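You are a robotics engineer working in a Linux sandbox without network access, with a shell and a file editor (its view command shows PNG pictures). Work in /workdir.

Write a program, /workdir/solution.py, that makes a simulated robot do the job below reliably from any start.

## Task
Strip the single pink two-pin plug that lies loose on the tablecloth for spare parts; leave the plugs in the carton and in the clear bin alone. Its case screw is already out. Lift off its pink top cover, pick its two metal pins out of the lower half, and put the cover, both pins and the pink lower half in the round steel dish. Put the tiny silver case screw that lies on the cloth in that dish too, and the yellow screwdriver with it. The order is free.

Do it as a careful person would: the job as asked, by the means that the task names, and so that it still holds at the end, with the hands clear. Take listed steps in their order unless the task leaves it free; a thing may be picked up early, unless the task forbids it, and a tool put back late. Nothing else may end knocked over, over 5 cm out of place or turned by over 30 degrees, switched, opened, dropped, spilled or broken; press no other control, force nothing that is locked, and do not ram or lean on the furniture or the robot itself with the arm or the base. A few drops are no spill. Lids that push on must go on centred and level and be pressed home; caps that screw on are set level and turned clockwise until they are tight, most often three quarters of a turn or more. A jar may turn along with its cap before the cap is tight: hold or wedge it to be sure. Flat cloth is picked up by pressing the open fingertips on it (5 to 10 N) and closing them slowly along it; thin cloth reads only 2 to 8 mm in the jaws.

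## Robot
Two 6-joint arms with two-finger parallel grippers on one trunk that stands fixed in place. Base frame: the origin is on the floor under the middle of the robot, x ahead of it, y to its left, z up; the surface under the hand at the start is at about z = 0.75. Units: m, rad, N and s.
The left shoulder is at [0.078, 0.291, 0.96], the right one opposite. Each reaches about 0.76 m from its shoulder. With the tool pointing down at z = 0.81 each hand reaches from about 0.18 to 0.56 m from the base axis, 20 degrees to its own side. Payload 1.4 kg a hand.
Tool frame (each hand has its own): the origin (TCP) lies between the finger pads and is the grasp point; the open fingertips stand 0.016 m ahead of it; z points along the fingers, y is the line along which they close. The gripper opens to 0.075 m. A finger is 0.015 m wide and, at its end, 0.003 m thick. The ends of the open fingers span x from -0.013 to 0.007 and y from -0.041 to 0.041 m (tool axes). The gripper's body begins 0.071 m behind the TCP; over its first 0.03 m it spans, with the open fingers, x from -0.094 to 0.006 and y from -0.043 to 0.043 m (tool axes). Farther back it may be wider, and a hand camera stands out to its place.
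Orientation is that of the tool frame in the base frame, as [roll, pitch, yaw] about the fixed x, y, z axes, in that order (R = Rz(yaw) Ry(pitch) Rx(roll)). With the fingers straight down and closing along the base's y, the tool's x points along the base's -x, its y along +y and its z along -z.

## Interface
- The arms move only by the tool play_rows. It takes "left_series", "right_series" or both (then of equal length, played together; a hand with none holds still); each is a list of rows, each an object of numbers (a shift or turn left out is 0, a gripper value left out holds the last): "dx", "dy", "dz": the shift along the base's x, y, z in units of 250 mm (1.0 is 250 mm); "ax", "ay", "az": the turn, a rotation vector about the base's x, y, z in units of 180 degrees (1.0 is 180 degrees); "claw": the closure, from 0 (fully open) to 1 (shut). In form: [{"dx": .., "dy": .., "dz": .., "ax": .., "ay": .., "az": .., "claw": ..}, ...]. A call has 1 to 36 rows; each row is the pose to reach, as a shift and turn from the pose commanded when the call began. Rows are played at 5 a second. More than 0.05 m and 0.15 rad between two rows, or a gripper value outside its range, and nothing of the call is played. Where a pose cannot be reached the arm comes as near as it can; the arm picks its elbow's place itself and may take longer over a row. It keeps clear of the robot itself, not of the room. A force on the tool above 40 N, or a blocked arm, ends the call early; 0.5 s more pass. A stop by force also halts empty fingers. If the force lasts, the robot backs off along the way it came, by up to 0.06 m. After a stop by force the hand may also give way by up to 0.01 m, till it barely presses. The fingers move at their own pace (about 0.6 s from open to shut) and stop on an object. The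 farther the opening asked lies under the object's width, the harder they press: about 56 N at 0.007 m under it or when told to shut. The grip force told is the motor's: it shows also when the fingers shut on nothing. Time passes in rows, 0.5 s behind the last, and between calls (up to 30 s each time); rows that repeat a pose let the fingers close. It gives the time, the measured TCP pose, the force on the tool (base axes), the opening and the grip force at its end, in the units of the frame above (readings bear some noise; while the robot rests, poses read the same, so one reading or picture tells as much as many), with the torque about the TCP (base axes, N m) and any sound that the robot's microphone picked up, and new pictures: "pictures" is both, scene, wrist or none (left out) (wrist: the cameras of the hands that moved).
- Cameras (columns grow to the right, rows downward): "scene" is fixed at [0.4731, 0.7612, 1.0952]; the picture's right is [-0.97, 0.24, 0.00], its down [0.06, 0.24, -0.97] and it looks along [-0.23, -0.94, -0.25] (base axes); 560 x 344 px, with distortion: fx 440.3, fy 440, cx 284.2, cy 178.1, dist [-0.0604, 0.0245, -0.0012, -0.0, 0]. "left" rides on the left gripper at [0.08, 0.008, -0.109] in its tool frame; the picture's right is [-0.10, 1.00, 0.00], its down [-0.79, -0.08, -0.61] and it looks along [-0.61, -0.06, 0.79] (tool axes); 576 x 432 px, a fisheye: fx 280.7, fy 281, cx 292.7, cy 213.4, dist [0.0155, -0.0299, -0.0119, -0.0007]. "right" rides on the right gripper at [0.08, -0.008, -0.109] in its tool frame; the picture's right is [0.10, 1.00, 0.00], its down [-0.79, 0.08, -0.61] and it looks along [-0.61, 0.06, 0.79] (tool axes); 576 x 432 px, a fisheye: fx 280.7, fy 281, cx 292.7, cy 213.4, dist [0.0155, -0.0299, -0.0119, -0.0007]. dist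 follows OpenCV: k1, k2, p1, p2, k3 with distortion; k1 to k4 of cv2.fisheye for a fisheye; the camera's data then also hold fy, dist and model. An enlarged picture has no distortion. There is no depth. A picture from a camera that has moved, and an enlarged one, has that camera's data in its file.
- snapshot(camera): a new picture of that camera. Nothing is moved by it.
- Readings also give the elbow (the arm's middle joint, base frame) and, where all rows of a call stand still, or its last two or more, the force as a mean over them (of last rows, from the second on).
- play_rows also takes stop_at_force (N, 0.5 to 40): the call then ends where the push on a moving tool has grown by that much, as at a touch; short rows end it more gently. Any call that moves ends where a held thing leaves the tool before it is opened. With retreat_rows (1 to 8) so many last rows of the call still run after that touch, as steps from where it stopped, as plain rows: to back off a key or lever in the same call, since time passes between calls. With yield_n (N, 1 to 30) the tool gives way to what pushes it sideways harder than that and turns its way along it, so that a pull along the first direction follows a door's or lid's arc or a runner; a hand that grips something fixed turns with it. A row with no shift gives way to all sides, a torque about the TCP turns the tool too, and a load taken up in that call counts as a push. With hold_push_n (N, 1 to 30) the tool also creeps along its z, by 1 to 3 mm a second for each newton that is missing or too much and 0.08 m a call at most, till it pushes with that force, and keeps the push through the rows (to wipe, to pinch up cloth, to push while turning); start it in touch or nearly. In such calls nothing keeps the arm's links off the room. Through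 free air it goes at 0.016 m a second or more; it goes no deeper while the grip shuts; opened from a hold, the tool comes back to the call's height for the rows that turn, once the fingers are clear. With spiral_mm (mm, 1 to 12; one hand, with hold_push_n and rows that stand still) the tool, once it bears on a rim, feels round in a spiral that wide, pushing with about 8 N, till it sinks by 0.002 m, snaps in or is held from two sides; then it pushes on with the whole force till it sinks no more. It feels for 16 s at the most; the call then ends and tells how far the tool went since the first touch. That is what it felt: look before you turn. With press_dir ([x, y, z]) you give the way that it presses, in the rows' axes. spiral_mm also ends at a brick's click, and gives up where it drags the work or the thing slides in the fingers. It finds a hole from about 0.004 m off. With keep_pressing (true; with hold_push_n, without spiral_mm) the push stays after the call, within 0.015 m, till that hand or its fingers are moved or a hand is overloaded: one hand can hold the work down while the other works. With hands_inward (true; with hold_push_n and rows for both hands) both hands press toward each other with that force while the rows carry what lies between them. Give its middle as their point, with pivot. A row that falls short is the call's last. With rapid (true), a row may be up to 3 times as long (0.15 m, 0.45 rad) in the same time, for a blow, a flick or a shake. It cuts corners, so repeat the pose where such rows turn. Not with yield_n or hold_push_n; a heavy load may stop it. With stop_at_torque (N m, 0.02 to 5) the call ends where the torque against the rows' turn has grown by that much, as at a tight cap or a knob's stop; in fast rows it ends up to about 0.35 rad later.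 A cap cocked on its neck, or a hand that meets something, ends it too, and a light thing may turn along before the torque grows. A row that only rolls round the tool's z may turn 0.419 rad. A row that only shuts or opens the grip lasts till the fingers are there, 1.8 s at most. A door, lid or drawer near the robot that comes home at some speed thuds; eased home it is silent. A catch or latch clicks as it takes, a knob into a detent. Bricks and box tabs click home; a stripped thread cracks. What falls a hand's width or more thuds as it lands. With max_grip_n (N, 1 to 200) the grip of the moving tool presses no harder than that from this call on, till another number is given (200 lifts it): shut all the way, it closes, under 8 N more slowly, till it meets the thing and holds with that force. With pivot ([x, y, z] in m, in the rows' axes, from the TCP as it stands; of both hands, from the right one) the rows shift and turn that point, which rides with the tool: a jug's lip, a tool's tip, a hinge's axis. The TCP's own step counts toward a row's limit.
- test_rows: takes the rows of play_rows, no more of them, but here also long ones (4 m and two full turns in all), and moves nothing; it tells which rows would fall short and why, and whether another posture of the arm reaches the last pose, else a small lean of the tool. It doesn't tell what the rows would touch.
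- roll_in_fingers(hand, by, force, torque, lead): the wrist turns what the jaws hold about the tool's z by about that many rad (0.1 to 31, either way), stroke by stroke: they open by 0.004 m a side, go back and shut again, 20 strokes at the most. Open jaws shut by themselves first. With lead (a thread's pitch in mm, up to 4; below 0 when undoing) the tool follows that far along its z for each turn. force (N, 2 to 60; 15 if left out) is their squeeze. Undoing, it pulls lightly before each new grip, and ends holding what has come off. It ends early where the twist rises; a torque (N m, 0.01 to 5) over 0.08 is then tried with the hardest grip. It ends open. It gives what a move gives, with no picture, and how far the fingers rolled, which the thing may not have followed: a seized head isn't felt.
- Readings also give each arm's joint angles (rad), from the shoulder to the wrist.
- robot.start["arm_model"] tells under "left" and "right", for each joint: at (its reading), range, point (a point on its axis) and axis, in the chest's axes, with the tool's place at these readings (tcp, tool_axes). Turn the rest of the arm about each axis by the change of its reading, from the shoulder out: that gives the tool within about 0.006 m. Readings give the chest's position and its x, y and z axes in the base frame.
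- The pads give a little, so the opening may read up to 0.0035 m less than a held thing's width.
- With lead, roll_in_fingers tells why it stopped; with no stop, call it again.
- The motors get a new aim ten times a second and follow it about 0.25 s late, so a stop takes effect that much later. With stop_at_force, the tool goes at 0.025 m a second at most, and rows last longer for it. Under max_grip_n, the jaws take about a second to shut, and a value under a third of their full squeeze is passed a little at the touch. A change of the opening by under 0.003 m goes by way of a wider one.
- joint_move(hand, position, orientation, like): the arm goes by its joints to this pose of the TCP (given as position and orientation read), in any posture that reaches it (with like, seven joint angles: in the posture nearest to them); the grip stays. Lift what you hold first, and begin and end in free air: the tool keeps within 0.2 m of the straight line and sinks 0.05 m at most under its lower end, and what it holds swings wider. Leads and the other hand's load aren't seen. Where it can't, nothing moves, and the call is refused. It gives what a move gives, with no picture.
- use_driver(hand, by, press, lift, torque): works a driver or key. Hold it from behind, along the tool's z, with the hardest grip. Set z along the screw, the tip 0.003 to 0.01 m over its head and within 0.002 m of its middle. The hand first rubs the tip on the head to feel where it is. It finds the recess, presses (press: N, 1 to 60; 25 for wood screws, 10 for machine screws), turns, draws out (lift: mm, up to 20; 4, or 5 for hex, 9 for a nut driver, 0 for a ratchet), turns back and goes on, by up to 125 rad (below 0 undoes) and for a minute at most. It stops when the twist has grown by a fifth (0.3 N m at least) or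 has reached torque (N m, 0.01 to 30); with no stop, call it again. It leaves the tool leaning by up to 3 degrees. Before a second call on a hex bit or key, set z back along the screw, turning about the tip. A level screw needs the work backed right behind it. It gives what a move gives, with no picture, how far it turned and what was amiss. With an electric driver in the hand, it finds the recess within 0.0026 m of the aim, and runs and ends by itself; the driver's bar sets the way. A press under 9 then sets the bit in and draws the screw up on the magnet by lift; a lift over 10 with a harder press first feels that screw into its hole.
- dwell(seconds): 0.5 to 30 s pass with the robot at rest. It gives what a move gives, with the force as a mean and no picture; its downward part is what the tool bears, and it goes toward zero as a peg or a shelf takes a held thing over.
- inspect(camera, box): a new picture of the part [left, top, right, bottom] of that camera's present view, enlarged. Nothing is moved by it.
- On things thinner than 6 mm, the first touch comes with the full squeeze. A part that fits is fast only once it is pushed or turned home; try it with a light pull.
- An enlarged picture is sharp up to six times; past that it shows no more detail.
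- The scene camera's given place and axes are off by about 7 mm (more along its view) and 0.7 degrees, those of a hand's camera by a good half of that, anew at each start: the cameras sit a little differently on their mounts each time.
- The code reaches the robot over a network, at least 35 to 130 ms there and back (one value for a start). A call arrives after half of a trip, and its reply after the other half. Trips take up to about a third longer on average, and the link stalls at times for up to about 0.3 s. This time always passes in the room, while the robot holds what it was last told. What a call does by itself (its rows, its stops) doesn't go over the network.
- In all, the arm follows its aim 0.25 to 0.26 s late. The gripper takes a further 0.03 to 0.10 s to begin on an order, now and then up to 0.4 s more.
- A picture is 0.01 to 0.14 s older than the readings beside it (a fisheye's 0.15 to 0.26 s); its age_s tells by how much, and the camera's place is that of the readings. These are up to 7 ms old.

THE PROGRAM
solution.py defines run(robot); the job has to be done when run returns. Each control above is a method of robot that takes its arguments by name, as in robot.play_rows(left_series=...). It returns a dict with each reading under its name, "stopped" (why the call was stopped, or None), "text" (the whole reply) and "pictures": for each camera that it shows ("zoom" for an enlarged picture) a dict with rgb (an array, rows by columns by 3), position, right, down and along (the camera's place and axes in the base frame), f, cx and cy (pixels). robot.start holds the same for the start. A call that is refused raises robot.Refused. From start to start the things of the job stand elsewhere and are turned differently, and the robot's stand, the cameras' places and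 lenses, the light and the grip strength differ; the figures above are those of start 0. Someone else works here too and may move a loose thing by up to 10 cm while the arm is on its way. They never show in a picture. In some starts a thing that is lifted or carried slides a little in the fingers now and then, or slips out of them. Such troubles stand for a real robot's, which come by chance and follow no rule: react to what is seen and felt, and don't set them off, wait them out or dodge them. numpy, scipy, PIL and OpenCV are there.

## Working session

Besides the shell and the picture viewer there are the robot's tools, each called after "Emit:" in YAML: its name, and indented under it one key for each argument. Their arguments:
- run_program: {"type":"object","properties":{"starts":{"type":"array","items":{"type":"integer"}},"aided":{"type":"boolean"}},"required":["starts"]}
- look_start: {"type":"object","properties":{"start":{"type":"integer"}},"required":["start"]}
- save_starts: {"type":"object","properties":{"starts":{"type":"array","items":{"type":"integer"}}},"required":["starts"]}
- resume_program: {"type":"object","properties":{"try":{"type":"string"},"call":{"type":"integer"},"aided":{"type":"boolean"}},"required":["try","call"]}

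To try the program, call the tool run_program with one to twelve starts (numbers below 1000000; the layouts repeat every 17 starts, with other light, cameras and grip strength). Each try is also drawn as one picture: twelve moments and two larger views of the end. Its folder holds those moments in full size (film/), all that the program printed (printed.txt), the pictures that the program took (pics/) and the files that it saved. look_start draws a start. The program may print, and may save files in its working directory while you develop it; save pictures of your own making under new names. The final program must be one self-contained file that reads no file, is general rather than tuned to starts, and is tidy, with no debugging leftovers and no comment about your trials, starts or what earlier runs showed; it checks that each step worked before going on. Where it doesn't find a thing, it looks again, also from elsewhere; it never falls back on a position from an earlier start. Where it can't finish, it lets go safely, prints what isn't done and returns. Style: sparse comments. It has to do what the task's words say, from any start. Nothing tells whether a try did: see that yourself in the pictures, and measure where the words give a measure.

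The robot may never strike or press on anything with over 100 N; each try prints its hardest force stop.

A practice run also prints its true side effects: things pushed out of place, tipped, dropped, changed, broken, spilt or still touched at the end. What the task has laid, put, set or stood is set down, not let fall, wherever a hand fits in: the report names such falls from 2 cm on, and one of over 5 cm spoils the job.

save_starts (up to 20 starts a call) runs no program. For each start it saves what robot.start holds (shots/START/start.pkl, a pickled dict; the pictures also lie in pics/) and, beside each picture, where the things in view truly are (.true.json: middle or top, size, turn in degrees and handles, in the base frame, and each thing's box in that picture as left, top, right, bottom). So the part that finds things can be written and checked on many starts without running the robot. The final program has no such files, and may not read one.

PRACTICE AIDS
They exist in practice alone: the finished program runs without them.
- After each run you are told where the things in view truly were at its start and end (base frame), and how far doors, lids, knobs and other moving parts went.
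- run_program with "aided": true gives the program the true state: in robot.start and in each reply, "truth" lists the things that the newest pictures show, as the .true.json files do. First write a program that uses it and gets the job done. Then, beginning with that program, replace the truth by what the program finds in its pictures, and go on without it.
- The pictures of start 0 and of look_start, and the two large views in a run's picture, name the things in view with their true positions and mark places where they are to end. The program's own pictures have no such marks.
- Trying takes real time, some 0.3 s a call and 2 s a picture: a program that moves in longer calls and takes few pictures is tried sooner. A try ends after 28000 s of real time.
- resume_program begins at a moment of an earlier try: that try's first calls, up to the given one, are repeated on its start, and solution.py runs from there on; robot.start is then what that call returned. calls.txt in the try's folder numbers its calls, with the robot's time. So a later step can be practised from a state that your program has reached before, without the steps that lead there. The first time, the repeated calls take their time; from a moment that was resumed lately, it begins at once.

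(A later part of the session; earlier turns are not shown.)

```bash
cd /workdir && cat src/c_cloth.py src/d_things.py
```

```text
CELL = 0.0015
ORIGIN = np.array([0.0, -0.72, TABLE])
MAP_SHAPE = (570, 1000)


def cell_points(ij, z=TABLE):
    ij = np.asarray(ij, float)
    return np.concatenate([ORIGIN[:2] + ij * CELL, np.full(ij.shape[:-1] + (1,), z)], -1)


def cells_of(points):
    return (np.asarray(points)[..., :2] - ORIGIN[:2]) / CELL


def on_map(layer, points):
    return sample(layer, cells_of(points)[..., ::-1], cv2.INTER_NEAREST)


def pattern_of(view):
    """The cloth's pattern in the picture, laid on the map at even contrast, and its weight (0 if unseen)."""
    if 'grey' not in view.cache:
        colour = blur(view.rgb.astype(np.float32), 2) + 15
        view.cache['grey'] = np.sqrt(view.rgb.mean(2, dtype=np.float32) + 4), colour.min(2) > 0.6 * colour.max(2)
    grey, colourless = view.cache['grey']
    coarse = np.stack(np.meshgrid(*(np.arange(0, n, 5) + 2 for n in MAP_SHAPE), indexing='ij'), -1)
    d = (cell_points(coarse) - view.t) @ view.R
    range2 = (d * d).sum(-1)
    footprint = range2 / (view.t[2] - TABLE) / view.focal[0]
    weight = np.where((footprint < 0.004) & (d[..., 2] > 0.45 * np.sqrt(range2)),
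                      np.maximum(footprint / 0.001, 0.8) ** -2, 0)
    u = cv2.resize(view.pixels(d).astype(np.float32), MAP_SHAPE[::-1], interpolation=cv2.INTER_CUBIC)
    weight = cv2.resize(weight.astype(np.float32), MAP_SHAPE[::-1], interpolation=cv2.INTER_NEAREST)
    weight *= cv2.erode(cv2.remap(view.clear * colourless, u, None, cv2.INTER_NEAREST), disc(1))
    seen = (weight > 0).astype(np.float32)

    def smooth(a, size):
        total, count = (cv2.blur(cv2.blur(b, (size, size)), (size, size)) for b in (a * seen, seen))
        return total / (count + 1e-3)

    grey = cv2.remap(grey, u, None, cv2.INTER_LINEAR)
    pattern = smooth(grey, 3) - smooth(grey, 15)
    pattern /= np.sqrt(smooth(pattern * pattern, 29) + 0.03)
    return np.clip(pattern, -2.5, 2.5) * seen, weight


def features_of(pattern, weight):
    image, mask = np.uint8(pattern * 50 + 128), cv2.erode(np.uint8(weight > 0), disc(5))
    marks, looks = cv2.SIFT_create(2000).detectAndCompute(image, mask)
    return np.reshape([mark.pt[::-1] for mark in marks], (-1, 2)), looks


def match_features(a, b):
    """Pairs of table points with like features in a and b, where the two may be centimetres apart."""
    none = np.zeros((2, 0, 3))
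    if min(len(a[0]), len(b[0])) < 10:
        return none
    near = norm(a[0][:, None] - b[0], axis=2) < 0.1 / CELL
    unlike = np.where(near, (a[1] ** 2).sum(1)[:, None] + (b[1] ** 2).sum(1) - 2 * a[1] @ b[1].T, np.inf)
    least, second = np.partition(unlike, 1, axis=1)[:, :2].T
    good = (least < 0.6 * second) & (least <= unlike.min(0)[unlike.argmin(1)])
    if good.sum() < 12:
        return none
    first, other = a[0][good], b[0][unlike.argmin(1)[good]]
    agree = cv2.findHomography(first, other, cv2.RANSAC, 1.5)[1].ravel() > 0
    return cell_points([first[agree], other[agree]]) if agree.sum() >= 12 else none


def match_patches(a, b, search, step, least):
    """Pairs of nearby table points at which the patterns a and b look alike."""
    half = 13
    whole = cv2.blur(np.uint8((a[1] > 0) & (b[1] > 0)) * 100, (2 * half + 1,) * 2) > 97
    edge, found = half + search, []
    for i, j in np.argwhere(whole[edge:-edge:step, edge:-edge:step]) * step + edge:
        score = cv2.matchTemplate(b[0][i - edge:i + edge + 1, j - edge:j + edge + 1],
                                  a[0][i - half:i + half + 1, j - half:j + half + 1], cv2.TM_CCOEFF_NORMED)
        _, best, _, (x, y) = cv2.minMaxLoc(score)
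        if best > least and 0 < min(x, y) and max(x, y) < 2 * search:
            fine = [0.5 * (s[0] - s[2]) / (s[0] - 2 * s[1] + s[2] - 1e-9)
                    for s in (score[y - 1:y + 2, x], score[y, x - 1:x + 2])]
            found.append([(i, j), (i + y - search + fine[0], j + x - search + fine[1])])
    return np.swapaxes(cell_points(np.reshape(found, (-1, 2, 2))), 0, 1)


def landing(t, R, rays):
    """Where rays meet the table, and how that moves with a turn and a shift of the camera."""
    d = apply(R, rays)
    arm = d * (TABLE - t[..., 2:]) / d[:, 2:]
    flat = np.concatenate([np.broadcast_to(np.eye(2), (len(d), 2, 2)), -d[:, :2, None] / d[:, 2:, None]], 2)
    spin = np.stack([np.cross(axis, arm) for axis in np.eye(3)], -1)
    return (t + arm)[:, :2], np.concatenate([flat @ spin, flat], 2)


class ClothMap:
    def __init__(self, views):
        self.total, self.weight = np.zeros((2, *MAP_SHAPE), np.float32)
        self.sums = np.zeros((3, *MAP_SHAPE), np.float32)
        for view in views:
            self.add(view)

    def add(self, view):
        pattern, weight = pattern_of(view)
        self.total += pattern * weight
        self.weight += weight
        self.sums += [pattern * np.sqrt(weight), pattern * pattern * weight, np.sqrt(weight)]

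    def table(self):
        """Where pictures agree on the pattern, and the hull of that: the bare cloth and the table."""
        agreement = (self.sums[0] ** 2 - self.sums[1]) / (self.sums[2] ** 2 - self.weight + 1e-3)
        bare = cv2.morphologyEx(np.uint8(blur(agreement, 7) > 0.3), cv2.MORPH_OPEN, disc(8))
        _, labels, stats, _ = cv2.connectedComponentsWithStats(bare)
        if len(stats) < 2:
            raise Trouble('the tablecloth is not in sight')
        bare = np.uint8(labels == 1 + np.argmax(stats[1:, cv2.CC_STAT_AREA]))
        hull = cv2.fillConvexPoly(np.zeros_like(bare), cv2.convexHull(cv2.findNonZero(bare)), 1)
        return cv2.morphologyEx(bare, cv2.MORPH_CLOSE, disc(12)), hull

    def locate(self, view, rough=False):
        """Corrects the view's pose so that it fits the map; False if it does not."""
        known = self.total / (self.weight + 1e-9), self.weight
        t0, R0 = view.t, view.R
        prior = np.r_[[0.04 if rough else 0.01] * 3, [0.015 if rough else 0.003] * 3] ** -2.0
        stages = [(lambda seen: match_features(features_of(*seen), features_of(*known)), 0.002),
                  (lambda seen: match_patches(seen, known, 6, 14, 0.6), 0.001),
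                  (lambda seen: match_patches(seen, known, 3, 9, 0.7), 0.0003)]
        for match, noise in stages[not rough:]:
            a, b = match(pattern_of(view))
            miss = np.zeros(0)
            if len(a) < 8:
                break
            rays = view.rays(view.project(a))
            for widen in (8, 4, 2, 1, 1, 1):
                at, J = landing(view.t, view.R, rays)
                error = at - b[:, :2]
                miss = norm(error, axis=1)
                w = 0.25 / ((widen * noise) ** 2 + miss ** 2)
                moved = np.r_[turn_between(R0, view.R), view.t - t0]
                step = -np.linalg.solve(np.einsum('n,nij,nik->jk', w, J, J) + np.diag(prior),
                                        np.einsum('n,nij,ni->j', w, J, error) + prior * moved)
                view.R, view.t = turn(step[:3]) @ view.R, view.t + step[3:]
        if (miss < 0.0007).sum() < max(15, 0.5 * len(miss)):
            view.t, view.R = t0, R0
            return False
        return True


def adjust_bundle(views, marks, match, noise):
    """Moves the views till their matched marks agree; gives each one's count of matches that do."""
    pairs = []
    for i, first in enumerate(views):
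        for j, second in enumerate(views[:i]):
            a, b = match(marks[i], marks[j])
            if len(a) > 3:
                pairs.append((i, j, first.rays(first.project(a)), second.rays(second.project(b))))
    before = [(v.t, v.R) for v in views]
    n, prior = len(views), np.repeat((0.05, 0.02), 3) ** -2.0
    for widen in (16, 8, 4, 2, 1, 1, 1, 1, 1):
        H, g, shrink, counts = np.kron(np.eye(n), np.diag(prior)), np.zeros((n, 6)), np.zeros(n), np.zeros(n)
        for i, j, rays_i, rays_j in pairs:
            a, Ja = landing(views[i].t, views[i].R, rays_i)
            b, Jb = landing(views[j].t, views[j].R, rays_j)
            miss2 = ((a - b) ** 2).sum(1)
            w = 0.25 / ((widen * noise) ** 2 + miss2)
            J, index = np.concatenate([Ja, -Jb], 2), np.r_[6 * i:6 * i + 6, 6 * j:6 * j + 6]
            H[np.ix_(index, index)] += np.einsum('n,nij,nik->jk', w, J, J)
            g.ravel()[index] += np.einsum('n,nij,ni->j', w, J, a - b)
            shrink[[i, j]] += w @ miss2 / (views[i].t[2] + views[j].t[2] - 2 * TABLE)
            counts[[i, j]] += (miss2 < (2.5 * noise) ** 2).sum()
        # A smaller map has smaller misses; that must not count as a better fit.
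        g[:, 5] -= shrink
        g += prior * [np.r_[turn_between(R, v.R), v.t - t] for v, (t, R) in zip(views, before)]
        for v, step in zip(views, -np.linalg.solve(H, g.ravel()).reshape(n, 6)):
            v.R, v.t = turn(step[:3]) @ v.R, v.t + step[3:]
    return counts


def regauge(g, t, R):
    """Shifts, turns and scales camera poses about the table's plane."""
    middle, spin = np.array([0.4, 0, TABLE]), turn(g[2] * UP)
    return middle + [g[0], g[1], 0] + (1 + g[3]) * (t - middle) @ spin.T, spin @ R


def fit_arms(arms):
    """Finds the arms' errors together with the map's true place and scale, which it returns."""
    def misfit(x):
        return np.concatenate([arm.misfit(e, lambda t, R: regauge(x[:4], t, R))
                               for arm, e in zip(arms, x[4:].reshape(len(arms), -1))])

    x = least_squares(misfit, np.r_[np.zeros(4), np.tile(ERROR_MEAN, len(arms))], loss='soft_l1', f_scale=2,
                      x_scale=np.r_[[0.01] * 4, np.tile(ERROR_SPREAD, len(arms))], max_nfev=25).x
    for arm, e in zip(arms, x[4:].reshape(len(arms), -1)):
        arm.errors, arm.drift = e, (np.eye(3), np.zeros(3))
        arm.sightings = [(q, *regauge(x[:4], t, R)) for q, t, R in arm.sightings]
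    return x[:4]


RIM, RIM_RADIUS = TABLE + 0.042, 0.075
FLOOR, FLOOR_RADIUS = TABLE + 0.014, 0.0635
# Boxes (from x, to x, half width, bottom, top) about the place where a thing is gripped.
# A shell is the cover or the lower half by itself.
SHAPES = {'plug': [(-0.0215, 0.0215, 0.014, 0, 0.016)],
          'shell': [(-0.0215, 0.0215, 0.014, 0, 0.008)],
          'pin': [(-0.004, 0.004, 0.003, 0, 0.009), (0.004, 0.025, 0.001, 0, 0.007)],
          'flat pin': [(-0.004, 0.004, 0.0045, 0, 0.006), (0.004, 0.025, 0.0032, 0, 0.004)],
          'screw': [(-0.0075, 0.0075, 0.0025, 0, 0.005)],
          'upright screw': [(-0.0025, 0.0025, 0.0025, 0, 0.015)],
          'screwdriver': [(-0.0325, 0.0325, 0.0085, 0, 0.017), (0.0325, 0.1085, 0.002, 0.0065, 0.0105)]}


def outline(side, step):
    """A clockwise outline from the corners (x, half width, height) of one side, all in mm."""
    side = np.array(side) * 1e-3
    return trace(np.r_[side, side[::-1] * [1, -1, 1], side[:1]], step * 1e-3)


PLUG_SIDE = [(-21.3, 12), (-17, 9.8), (-12.8, 9), (-8.5, 10.3), (-3.5, 13.8), (21.3, 13.8)]
OUTLINES = {'plug': outline([(x, y, 15.6) for x, y in PLUG_SIDE], 2),
            'shell': outline([(x, y, 7.6) for x, y in PLUG_SIDE], 2),
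            'pin': outline([(-4, 3, 6.8), (4, 3, 6.8), (4, 0.75, 6.5), (24, 0.75, 6.5)], 1),
            'flat pin': outline([(-4, 3.5, 5.8), (4, 3.5, 5.8), (4, 3.1, 3.7), (24, 3.1, 3.7)], 1),
            'screw': outline([(-7.3, 1.2, 1.2), (5.5, 1.2, 2.4), (5.5, 2.6, 2.5), (6.8, 2.6, 2.5), (7.5, 1, 2.5)], 0.7),
            'screwdriver': outline([(36, 1.7, 8.5), (85, 1.7, 8.5)], 2)}
CIRCLE = trace(heading(np.linspace(0, 2 * np.pi, 49)), 1)
DISH_OUTLINE = np.r_[CIRCLE * RIM_RADIUS + (RIM - TABLE) * UP, CIRCLE * FLOOR_RADIUS + 0.012 * UP]


class Thing:
    def __init__(self, shape, p, yaw, score=1.0, base=TABLE):
        self.shape, self.score = shape, score
        self.kind = 'shell' if shape == 'plug' else shape.split()[-1]
        self.p, self.yaw = np.r_[p[:2], base], yaw
        self.R = turn(yaw * UP)
        self.height = SHAPES[shape][0][-1]

    def points(self, step=0.003):
        boxes = [grid(np.linspace(a, b, int((b - a) / step) + 2), np.linspace(-w, w, int(2 * w / step) + 2), (low, high))
                 for a, b, w, low, high in SHAPES[self.shape]]
        return self.p + np.concatenate(boxes) @ self.R.T

    def boxes(self, grow):
        return [self.p + grid((a - grow, b + grow), (-w - grow, w + grow), (low, high + grow)) @ self.R.T
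                for a, b, w, low, high in SHAPES[self.shape]]

    def distance(self, points):
        """How far the points lie from the thing, seen from above."""
        return norm((np.asarray(points)[..., None, :] - self.points(0.008))[..., :2], axis=-1).min(-1)


def dish_points(dish):
    return dish + np.r_[CIRCLE[:, 0] * (RIM_RADIUS + 0.002) + (RIM - TABLE) * UP, CIRCLE[:, 0] * 0.068]


def near_part(view, z):
    """The near part of a wide picture from above, a millimetre to the pixel, and its colours against the cloth's."""
    half = min(1.5 * (view.t[2] - TABLE), 0.36)
    above = view.from_above(np.r_[view.t[:2] + 0.5 * half * view.R[:2, 2], z], half, 1000)
    rgb = above.rgb.astype(np.float32) + 4
    greyish = (above.clear > 0) & (rgb.min(2) > 0.55 * rgb.max(2))
    return above, np.moveaxis(rgb / (np.median(rgb[greyish], 0) if greyish.any() else 255), -1, 0)


def patches(mask, close, trim):
    """The connected parts of the mask, with gaps and spurs of up to these radii gone."""
    solid = cv2.morphologyEx(mask.astype(np.uint8), cv2.MORPH_CLOSE, disc(close))
    count, labels, stats, _ = cv2.connectedComponentsWithStats(cv2.morphologyEx(solid, cv2.MORPH_OPEN, disc(trim)))
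    return [labels == k for k in range(1, count) if stats[k, cv2.CC_STAT_AREA] > 30]


def points_of(view, mask, z):
    return view.ground(np.argwhere(mask)[:, ::-1], z)


def axis_of(points):
    """The middle, direction, length and width of a patch."""
    mean = points.mean(0)
    along = np.linalg.eigh(np.cov(points[:, :2].T))[1][:, 1]
    yaw = np.arctan2(along[1], along[0])
    local = (points - mean) @ turn(yaw * UP)
    return mean + turn(yaw * UP) @ (local.min(0) + local.max(0)) / 2, yaw, *np.ptp(local, axis=0)[:2]


def find_dish(views, around, half):
    """The dish's middle on the table, or None."""
    def score(x, soft):
        lines = DISH_OUTLINE + np.c_[x, np.full(len(x), TABLE)][:, None, None]
        each = np.sort([view.edge_match(view.project(lines), soft).mean(1) for view in views], 0)
        return each[-3:].mean(0)

    guesses = grid(span(half, 0.004), span(half, 0.004))
    top, x = best_of(score, guesses[norm(guesses, axis=1) <= half] + around[:2], [0.004, 0.004], 3.5)
    debug('dish', round(top, 2), x)
    return np.r_[x, TABLE] if top > 0.16 else None


def fit_lines(view, shape, lines, guesses, steps, base):
    """The thing whose lines, shifted and turned by about one of the guesses (x, y, yaw), best lie on edges."""
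    def score(x, soft):
        moved = lines.reshape(-1, 3) @ turn(-x[:, 2:] * UP) + np.c_[x[:, :2], np.full(len(x), base)][:, None]
        top = moved.reshape(len(x), *lines.shape)
        match = view.edge_match(view.project(top), soft)
        if 'screw' not in shape:
            along, sight = top[:, :, 1] - top[:, :, 0], view.t - top[:, :, 0]
            facing = along[..., 0] * sight[..., 1] > along[..., 1] * sight[..., 0]
            foot = view.edge_match(view.project(top * [1, 1, 0] + (base + 0.0004) * UP), soft)
            match = np.where(facing, 0.4 * match + 0.6 * foot, match)
        return match.mean(1)

    soft = max(0.75 * steps[0] * view.per_metre(np.r_[guesses[0, :2], base]), 1.5)
    top, x = best_of(score, guesses, steps, soft, keep=3)
    return Thing(shape, x, x[2], top, base)


def fit_shapes(view, shapes, middle, yaws, slack, step, base):
    """Each of the shapes fitted to the picture about the point in its middle."""
    fits = []
    for shape in shapes:
        near = view.ground(view.project(middle), base + 0.6 * SHAPES[shape][0][-1])
        guesses = grid(near[0] + span(slack, step), near[1] + span(slack, step), np.r_[yaws, yaws + np.pi])
        fits.append(fit_lines(view, shape, OUTLINES[shape], guesses, [step, step, yaws[1] - yaws[0]], base))
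    return fits


def find_shells(view, allowed):
    """The loose plug or its shells in a wide picture."""
    above, (red, _, blue) = near_part(view, TABLE + 0.01)
    coarse = np.clip(np.where(above.clear, red, 1)[::6, ::6] * 40, 0, 255).astype(np.uint8)
    contrast = red / (cv2.resize(cv2.medianBlur(coarse, 15), red.shape) / 40 + 0.01)
    found = []
    for patch in patches((above.clear > 0) & (contrast > 1.35) & (blue > 0.55 * red), 1, 5):
        middle, yaw, length, width = axis_of(points_of(above, patch, TABLE + 0.01))
        if 0.03 < length < 0.075 and 0.02 < width < 0.055 and patch.sum() > 500 and allowed(middle):
            plug, shell = fit_shapes(view, ('plug', 'shell'), middle, yaw + span(0.8, 0.15), 0.0061, 0.002, TABLE)
            thing = plug if plug.score > 0.93 * shell.score else shell
            if thing.score > 0.35:
                debug('plug?', round(plug.score, 2), round(shell.score, 2), thing.p, round(np.median(contrast[patch]), 2))
            thing.score *= min(1, np.median(contrast[patch]) / 2.2)
            found.append(thing)
    return [thing for thing in found if thing.score > 0.45]


def find_handles(view, allowed, base=TABLE):
    """Yellow handles in a wide picture, which seldom shows at which end the shaft is."""
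    above, (red, green, blue) = near_part(view, base + 0.0085)
    inner = cv2.erode(above.clear, disc(2), borderValue=0)
    found = []
    for patch in patches((above.clear > 0) & (blue < 0.55 * green) & (green > 0.6 * red) & (red > 0.9), 5, 2):
        middle, yaw, length, width = axis_of(points_of(above, patch, base + 0.0085))
        if 0.052 < length < 0.08 and 0.014 < width < 0.03 and patch.sum() > 680 and inner[patch].all() and allowed(middle):
            found.append(Thing('screwdriver', middle, yaw, 1 / (1 + view.slope(middle)), base))
    return found


def find_shaft(view, handle):
    """The screwdriver with its shaft at the end where a close view from above shows it, or None."""
    fit, = fit_shapes(view, ['screwdriver'], handle.p + 0.01 * UP, handle.yaw + span(0.07, 0.015), 0.0021, 0.001, TABLE)
    debug('shaft', round(fit.score, 2))
    return Thing('screwdriver', handle.p, fit.yaw) if fit.score > 0.27 else None


def sharp_spots(view, base=TABLE):
    """Small sharp patches in a close view from above, as (mask, whether seen whole)."""
    mm = view.per_metre(view.ground(view.size / 2, base)) * 1e-3
    sharp = view.sharpness()[0] * cv2.erode(view.clear, disc(2))
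    dense = blur(sharp, 0.5 * mm)
    level = 0.06 + 3 * blur(np.minimum(sharp, 0.15), 12 * mm)
    standing_out = blur(dense, 0.6 * mm) > 1.6 * level
    inner = cv2.erode(view.clear, disc(mm + 2), borderValue=0)
    return [(spot, inner[spot].all()) for spot in patches(dense > level, 1.2 * mm, 0)
            if spot.sum() > 4 * mm * mm and standing_out[spot].any() and np.ptp(np.argwhere(spot), axis=0).max() < 70 * mm]


def fit_upright_screw(view, spot, base):
    heads = np.unique(np.round(points_of(view, spot, base + 0.014) / 0.0005), axis=0) * 0.0005
    slope, away = view.slope(heads.mean(0)) + 0.01, np.arctan2(*(heads.mean(0) - view.t)[1::-1])
    near = CIRCLE[::2][CIRCLE[::2, :, 0].mean(1) < 0]
    rings = [near * radius + z * UP for radius, z in ((0.0026, 0.013), (0.0021, 0.0143), (-0.0024, 0.0143))]
    shank = [trace([(0, y, 0), (0, y, max(0.013 - 0.003 / slope, 0.001))], 0.0006 / slope) for y in (-0.0012, 0.0012)]
    guesses = np.c_[heads[:, :2], np.full(len(heads), away)]
    return fit_lines(view, 'upright screw', np.concatenate(rings + shank), guesses, [0.0005, 0.0005, 0.01], base)


def find_small(view, base=TABLE):
    """The pins and screws in a close view from above."""
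    rgb = blur(view.rgb.astype(np.float32), 1.5) + 4
    red, green, blue = np.moveaxis(rgb / np.median(rgb[view.clear > 0], 0), -1, 0)
    brassy = (blue < 0.62 * red) & (green > 0.6 * red) & (blue < 0.8 * green)
    mm = view.per_metre(view.ground(view.size / 2, base)) * 1e-3
    found = []
    for spot, whole in sharp_spots(view, base):
        filled = cv2.morphologyEx(spot.astype(np.uint8), cv2.MORPH_CLOSE, disc(3 * mm)) > 0
        blocks = [block for block in patches(filled & brassy, mm, 1.8 * mm) if 28 < block.sum() / mm ** 2 < 150]
        middle, yaw, length, width = axis_of(points_of(view, spot, base + 0.004))
        groups = [fit_shapes(view, ('pin', 'flat pin'), points_of(view, block, base + 0.005).mean(0),
                             np.arange(0, np.pi, 0.05), 0.0017, 0.0008, base) for block in blocks]
        if whole and not blocks and length < 0.03 and width < 0.011:
            groups.append([fit_upright_screw(view, spot, base),
                           *fit_shapes(view, ['screw'], middle, yaw + span(0.21, 0.1), 0.0031, 0.0006, base)])
        for fits in groups:
            debug('small?', [(fit.shape, round(fit.score, 2)) for fit in fits], fits[0].p)
        found += [max(fits, key=lambda fit: fit.score) for fits in groups]
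    return [thing for thing in found if thing.score > SMALL_SCORE]


SMALL_SCORE = 0.0
```

```bash
cd /workdir && cat src/e_rig.py src/f_plan.py src/dev_rec.py
```

```text
# Survey poses of the left hand (x, y, z, yaw, pitch); the right hand's are mirrored.
SURVEY = [(0.40, 0.16, 0.93, -0.3, 0.0), (0.38, 0.13, 0.86, 0.7, 0.0), (0.53, 0.14, 0.88, -0.2, 0.45),
          (0.48, 0.34, 0.92, 0.5, 0.15), (0.33, 0.33, 0.85, -1.2, -0.1), (0.29, 0.17, 0.90, -0.5, -0.25)]
PARK = (0.27, 0.33, 0.95, 0.0, 0.0)


def hand_pose(arm, x, y, z, yaw, pitch):
    return np.array([x, arm.side * y, z]), attitude(arm.side * yaw, pitch)


class Rig:
    """The robot, moving and seeing in the frame of the cloth map."""

    def __init__(self, robot):
        self.robot = robot
        self.arms = [Arm(robot.start, name) for name in ('left', 'right')]
        self.cloth, self.views = ClothMap([]), []
        self.bare = self.table = None

    def other(self, arm):
        return self.arms[arm.side > 0]

    def play(self, aims, **options):
        """Plays joint aims {arm: rows}."""
        count = max(map(len, aims.values()))
        aims = {arm: list(q) + [q[-1]] * (count - len(q)) for arm, q in aims.items()}
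        for first in range(0, count, 36):
            series = {arm.name + '_series': arm.rows(q[first:first + 36], arm.opening) for arm, q in aims.items()}
            reply = self.robot.play_rows(**series, pictures='none', **options)
            stopped = reply['stopped']
            for arm in self.arms:
                arm.read(reply)
            for arm, q in aims.items():
                arm.aim = q[first:first + 36][-1]
                if stopped or norm(arm.lead()) > 0.03:
                    arm.aim, stopped = arm.q.copy(), stopped or 'the arm fell short'
            if stopped:
                raise Trouble(stopped)

    def move(self, arm, *poses, speed=0.03):
        aims = arm.path(poses, speed)
        self.play({arm: aims + aims[-1:] * 2})

    def grip(self, arm, opening, **options):
        arm.opening = min(opening, FULL_OPEN)
        self.play({arm: [arm.aim] * 3}, **options)

    def settle(self, arm, p, within):
        """Creeps to the place, or till the fingers bear on something, and takes the strain off the sticky joints."""
        for tries in range(30):
            error = p - arm.pose[0]
            if norm(error * [0.6, 0.6, 1]) < within * (1 + 0.02 * tries) or norm(arm.lead()) > 0.013:
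                break
            self.play({arm: [arm.shifted_aim(np.clip(0.6 * error, -0.004, 0.004))] * 2})
            debug('  step', (arm.pose[0] - p) * 1000, arm.lead() * 1000, arm.force[2])
        self.play({arm: [arm.q] * 2})
        debug('settled', tries, (arm.pose[0] - p) * 1000)

    def place_view(self, arm, picture):
        view = View(picture)
        view.t, view.R = arm.camera(arm.q)[:2]
        p, R = arm.pose
        for side, k in grid((-1, 1), range(len(FINGER) - 1)):
            view.hide(p + finger_points(np.linspace(*FINGER[k:k + 2, 0], 3), side, max(arm.width, 0)) @ R.T)
        view.hide(p + grid((0.008, -0.04, -0.09), (-0.05, 0, 0.05), (-0.075, -0.12)) @ R.T)
        if arm.load is not None:
            view.hide(p + arm.load @ R.T)
        slack = 0.001 if arm.measured else 0.01
        view.clear = cv2.erode(view.clear, disc(1 + slack * view.focal[0] / 0.15))
        return view

    def snapshot(self, arm):
        arm.wide = self.place_view(arm, self.robot.snapshot(camera=arm.name)['pictures'][arm.name])
        return arm.wide

    def look(self, arm):
        """A hand picture, located on the cloth; the arm learns its true place from it."""
        view, before = self.snapshot(arm), arm.pose[0]
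        view.located = self.cloth.locate(view) or self.cloth.locate(view, rough=True)
        if view.located:
            arm.learn(view)
        debug('look', arm.name, view.located, (arm.pose[0] - before) * 1000)
        return view

    def enlarge(self, arm, u, size):
        u = np.clip(u, size, arm.wide.size - size)
        box = [int(x) for x in np.r_[u - size, u + size]]
        return self.robot.inspect(camera=arm.name, box=box)['pictures']['zoom']

    def zoom(self, arm, point, half):
        """An enlarged picture that reaches about half metres to each side of the point."""
        wide = arm.wide
        wide.t, wide.R = arm.camera(arm.q)[:2]
        return self.place_view(arm, self.enlarge(arm, wide.project(point), np.clip(half * wide.per_metre(point), 48, 100)))

    def measure_fingers(self, arm):
        ends = np.array([(-0.012, s * FULL_OPEN / 2, 0) for s in (-1, 1)]) @ arm.mount[0] + arm.tip_in_camera
        arm.measure_fingers([View(self.enlarge(arm, u, 58)) for u in arm.wide.pixels(ends)])

    def survey(self):
        """Maps the cloth with both hands and finds the arms' errors."""
        shots = []
        for k in range(-1, len(SURVEY)):
            if k >= 0:
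                aims = {arm: arm.path([hand_pose(arm, *SURVEY[k if arm.side > 0 else -1 - k])], 0.035)
                        for arm in self.arms}
                self.play({arm: q + q[-1:] * 2 for arm, q in aims.items()})
            for arm in self.arms:
                picture = (self.robot.start if k < 0 else self.robot.snapshot(camera=arm.name))['pictures'][arm.name]
                arm.wide = View(picture)
                if not arm.measured:
                    self.measure_fingers(arm)
                arm.wide = self.place_view(arm, picture)
                shots.append((arm, arm.q, arm.wide))
        self.calibrate(shots)

    def calibrate(self, shots):
        """Joins the survey's pictures, given as (arm, joint angles, view), into the map."""
        views = [view for _, _, view in shots]
        for _ in range(2):
            counts = adjust_bundle(views, [features_of(*pattern_of(view)) for view in views], match_features, 0.001)
            debug('features', counts)
        views = [view for view, count in zip(views, counts) if count > 30]
        for _ in range(2):
            table = ClothMap(views).table()[1]
            marks = [(pattern, weight * table) for pattern, weight in map(pattern_of, views)]
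            counts = adjust_bundle(views, marks, lambda a, b: match_patches(a, b, 4, 20, 0.8), 0.0003)
            views = [view for view, count in zip(views, counts) if count > 50]
            debug('matches', counts)
        for arm in self.arms:
            arm.sightings = [(q, view.t, view.R) for owner, q, view in shots if owner is arm and view in views]
            if not arm.sightings or not arm.measured:
                raise Trouble(f"the {arm.name} hand's camera could not be calibrated")
        gauge = fit_arms(self.arms)
        self.views = views
        for view in self.views:
            view.t, view.R = regauge(gauge, view.t, view.R)
        self.cloth = ClothMap(self.views)
        self.bare, self.table = self.cloth.table()


def along(slack):
    """Turns of the hand that put the pads along a thing or nearly so, with their costs."""
    return [(k * np.pi + s * slack, 0.7 * abs(s)) for s in (0, -1, 1) for k in (0, 1)]


CRUISE = RIM + 0.016
SHELL_HOLDS = [(0.006, 0, 0.028, 0), (0.006, np.pi, 0.028, 0), (0, np.pi / 2, 0.043, 1), (0, -np.pi / 2, 0.043, 1)]
# For each shape: the ways to hold it (place along it, turn, width, cost), the height of the pads' middle
# and of the fingertips over its base, the most that the fingers may lean sideways, and the squeeze.
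GRIPS = {'plug': (SHELL_HOLDS, 0.013, 0.0098, 0.0, 20),
         'shell': (SHELL_HOLDS, 0.005, 0.0015, 0.0, 20),
         'pin': ([(0, t, 0.006, cost) for t, cost in along(0.25)], 0.004, 0.001, 0.3, 20),
         'screw': ([(0, t, 0.005, cost) for t, cost in along(0.3)], 0.0025, 0.0, 0.1, 15),
         'upright screw': ([(0, t, 0.005, 0) for t in np.arange(0, 6.2, 0.3)], 0.012, 0.005, 0.2, 15),
         'screwdriver': ([(x, t, 0.017, 30 * abs(x) + cost) for x in (0.002, -0.012) for t, cost in along(0.15)],
                         0.0085, 0.0015, 0.3, 35)}


class Hold:
    """A fingertip pose for gripping or letting go."""

    def __init__(self, cost, arm, p, R, width, opening):
        self.cost, self.arm, self.p, self.R, self.width, self.opening = cost, arm, p, R, width, opening


def relief(things, dish, margin):
    """The heights of what stands on the table, grown sideways by the margin."""
    away = norm(cell_points(np.moveaxis(np.indices(MAP_SHAPE), 0, -1)) - dish, axis=-1)
    heights = np.interp(away, [FLOOR_RADIUS, 0.0705, RIM_RADIUS], [FLOOR, RIM, RIM], right=TABLE).astype(np.float32)
    for thing in things:
        points = thing.points()
        cells = np.clip(np.round(cells_of(points)).astype(int), 0, np.array(MAP_SHAPE) - 1)
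        np.maximum.at(heights, tuple(cells.T), points[:, 2])
    return cv2.dilate(heights, disc(margin / CELL))


def touch_height(heights, points, p, R):
    """The fingertips' height at which points that ride with the hand meet the heights, for each pose."""
    offsets = points @ np.swapaxes(R, -1, -2)
    return (on_map(heights, p[..., None, :] + offsets) - offsets[..., 2]).max(-1)


def cruising(p, R, load=None):
    """The place over p at which the open hand and its load pass over everything."""
    points = hand_points(FULL_OPEN) if load is None else np.r_[hand_points(0.03), load]
    lowest = (points @ np.swapaxes(R, -1, -2))[..., 2].min(-1)
    return np.concatenate([p[..., :2], np.maximum(p[..., 2] + 0.02, CRUISE - lowest)[..., None]], -1)


def posture_cost(arm, p, R, load=None):
    """Infinite where the pose, or the one over it, is out of reach; high where the elbow is nearly straight."""
    q, ok = arm.reach(p, R, margin=0.06)
    ok &= arm.reach(cruising(p, R, load), R)[1]
    twist = wrap(angles_of(R)[:, 0] - arm.bearing(p))
    return np.where(ok, (twist / 2.2) ** 2 + (np.maximum(0.8 - q[:, 2], 0) / 0.25) ** 2, np.inf)


def plan_grip(arms, thing, others, dish):
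    """The best way to take the thing, with the way on to the dish in mind."""
    holds, middle, low, lean, _ = GRIPS[thing.shape]
    choice, pitch, roll, gap = grid(range(len(holds)), np.arange(-0.3, 0.71, 0.1), span(lean + 0.01, 0.1), (0.016, 0.01)).T
    place, turned, width, cost = np.array(holds)[choice.astype(int)].T
    R, opening = attitude(thing.yaw + turned, pitch, roll), width + gap
    point = thing.p + place[:, None] * heading(thing.yaw) + middle * UP
    rise = low - middle + 0.0055 * np.abs(np.sin(pitch)) + opening / 2 * np.abs(np.sin(roll))
    p = point + R[:, :, 2] * (rise / R[:, 2, 2])[:, None]
    cost = cost + (pitch / 0.45) ** 2 + (roll / 0.2) ** 2 + (gap < 0.015)
    for margin, penalty in ((0.0015, 30), (0.004, 3), (0.008, 1)):
        heights = relief(others, dish, margin)
        heights[heights <= TABLE] -= 0.005
        for size in np.unique(opening):
            same = opening == size
            cost[same] += penalty * (touch_height(heights, hand_points(size), p[same], R[same]) > p[same, 2] - margin / 2)
    plans = []
    for arm in arms:
        needed = (arm.radius(dish) - 0.48) / 0.23
        carry = 6 if needed > 0.6 else np.minimum((np.maximum(needed - pitch, 0) / 0.3) ** 2, 6) + max(needed, 0)
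        total = cost + carry + posture_cost(arm, p, R)
        k = np.argmin(total)
        plans.append(Hold(total[k], arm, p[k], R[k], width[k], opening[k]))
    best = min(plans, key=lambda plan: plan.cost)
    debug('grip plan', thing.shape, [round(plan.cost, 1) for plan in plans], best.arm.name, best.p, np.degrees(angles_of(best.R)).round(), best.opening)
    if not np.isfinite(best.cost):
        raise Trouble(f'the {thing.kind} is out of reach')
    return best


def plan_release(grip, thing, others, dish, spots, spot_cost):
    """The best way to set the held thing down at one of the spots, or None."""
    arm, random = grip.arm, np.random.default_rng(0)
    opening = grip.width + 0.008
    load = (thing.points(0.006) - grip.p) @ grip.R
    middle = (thing.p + SHAPES[thing.shape][0][-1] / 2 * UP - grip.p) @ grip.R
    _, pitch, roll = angles_of(grip.R)
    tight, roomy = (relief(others, dish, margin) for margin in (0.0045, 0.009))
    count = 5000
    spot = spots[random.integers(len(spots), size=count)]
    x = np.c_[spot[:, :2], random.uniform(-1.7, 1.7, count), pitch + random.uniform(-0.4, 0.7, count) * random.integers(2, size=count),
              roll * random.choice([0, 0.5, 1], count)]
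    best = None
    for spread in (1.0, 0.4, 0):
        x[:, 3] = np.clip(x[:, 3], -0.35, 0.7)
        spot = np.c_[x[:, :2], np.full(len(x), spots[0, 2])]
        R = attitude(arm.bearing(spot) + x[:, 2], x[:, 3], x[:, 4])
        p = spot - R @ middle
        lowest = [np.maximum(touch_height(heights, load, p, R), touch_height(heights, hand_points(opening), p, R))
                  for heights in (tight, roomy)]
        fall = lowest[0] - p[:, 2] - SHAPES[thing.shape][0][-1] / 2
        p[:, 2] = lowest[0] + 0.0015
        cost = fall / 0.003 + np.minimum((lowest[1] - lowest[0]) / 0.005, 1.5) + spot_cost(p[:, None] + load @ np.swapaxes(R, 1, 2))
        cost += ((x[:, 3] - pitch) / 0.4) ** 2 + ((x[:, 4] - roll) / 0.2) ** 2 + np.where(fall > 0.017, np.inf, 0)
        order = np.argsort(cost + (x[:, 2] / 2.2) ** 2 + 20 * np.maximum(arm.radius(p) - 0.5 - 0.23 * x[:, 3], 0) ** 0.5)[:400]
        cost = cost[order] + posture_cost(arm, p[order], R[order], load)
        k = order[np.argmin(cost)]
        if not np.isfinite(cost.min()):
            break
        best = Hold(cost.min(), arm, p[k], R[k], grip.width, opening)
        debug_fall = fall[k]
        elite = x[order[np.argsort(cost)[:10]]]
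        x = np.r_[elite, np.repeat(elite, 100, 0) + spread * random.normal(size=(1000, 5)) * [0.004, 0.004, 0.15, 0.05, 0]]
    if best:
        debug('release plan', round(best.cost, 1), best.p - dish * [1, 1, 0], np.degrees(angles_of(best.R)).round(), 'fall', round(debug_fall * 1000, 1))
    return best


import pickle as _pickle, time as _time, traceback as _tb
np.set_printoptions(precision=3, suppress=True, linewidth=200, legacy='1.25')
_state = dict(robot=None, lines=[], views=[], t0=_time.process_time())


def debug(*a):
    r = _state['robot']
    _state['lines'].append(f'[c{len(r._log) - 1} p{r._pic}] ' + ' '.join(str(x) for x in a))


def print(*a, _print=print):
    debug('PRINT', *a)
    _print(f"[c{len(_state['robot']._log) - 1}]", *a)


def dev_look(job, arm, thing):
    if DEV_LOOKS:
        job.rig.look(arm)
        job.rig.zoom(arm, arm.pose[0] if arm.load is not None else thing.p, 0.04)
        if arm.load is not None and thing.p[2] > TABLE:
            job.rig.zoom(arm, thing.p, 0.04)


class Recorder:
    def __init__(self, robot):
        self._robot, self._log, self._pic = robot, [], 0
        self.Refused = robot.Refused
        self.start = robot.start
        self._keep('start', {}, robot.start)

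    def _keep(self, name, args, r):
        light = {k: v for k, v in r.items() if k != 'pictures'}
        light['pictures'] = {c: {k: v for k, v in p.items() if k != 'rgb'} for c, p in (r.get('pictures') or {}).items()}
        self._pic += bool(r.get('pictures'))
        self._log.append((name, args, light))
        if r.get('stopped'):
            debug('STOPPED', r['stopped'], '|', r['text'][:300])

    def __getattr__(self, name):
        def call(**args):
            r = getattr(self._robot, name)(**args)
            self._keep(name, args, r)
            return r
        return call


_place = Rig.place_view
def _place_view(self, arm, picture):
    view = _place(self, arm, picture)
    view.call, view.arm, view.tip, view.held = len(self.robot._log) - 1, arm.name, arm.pose, arm.load is not None
    _state['views'].append(view)
    for old in _state['views'][14:-6]: old.cache = {}
    return view
Rig.place_view = _place_view


def run(robot):
    robot = _state['robot'] = Recorder(robot)
    job = Job(robot)
    try:
        job.do()
        print('stored', [t.kind for t in job.stored])
    except Exception:
        print(_tb.format_exc()[-900:])
    finally:
        views = [dict({k: x for k, x in v.__dict__.items() if k not in ('rgb', 'cache', 'clear')}, clear=cv2.imencode('.png', v.clear)[1]) for v in _state['views']]
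        _pickle.dump(dict(log=robot._log, views=views, dish=job.dish, things=[t.__dict__ for t in job.stored + job.lying]), open('log.pkl', 'wb'))
        debug('cpu', round(_time.process_time() - _state['t0']))
        open('debug.txt', 'w').write('\n'.join(_state['lines']) + '\n')
```

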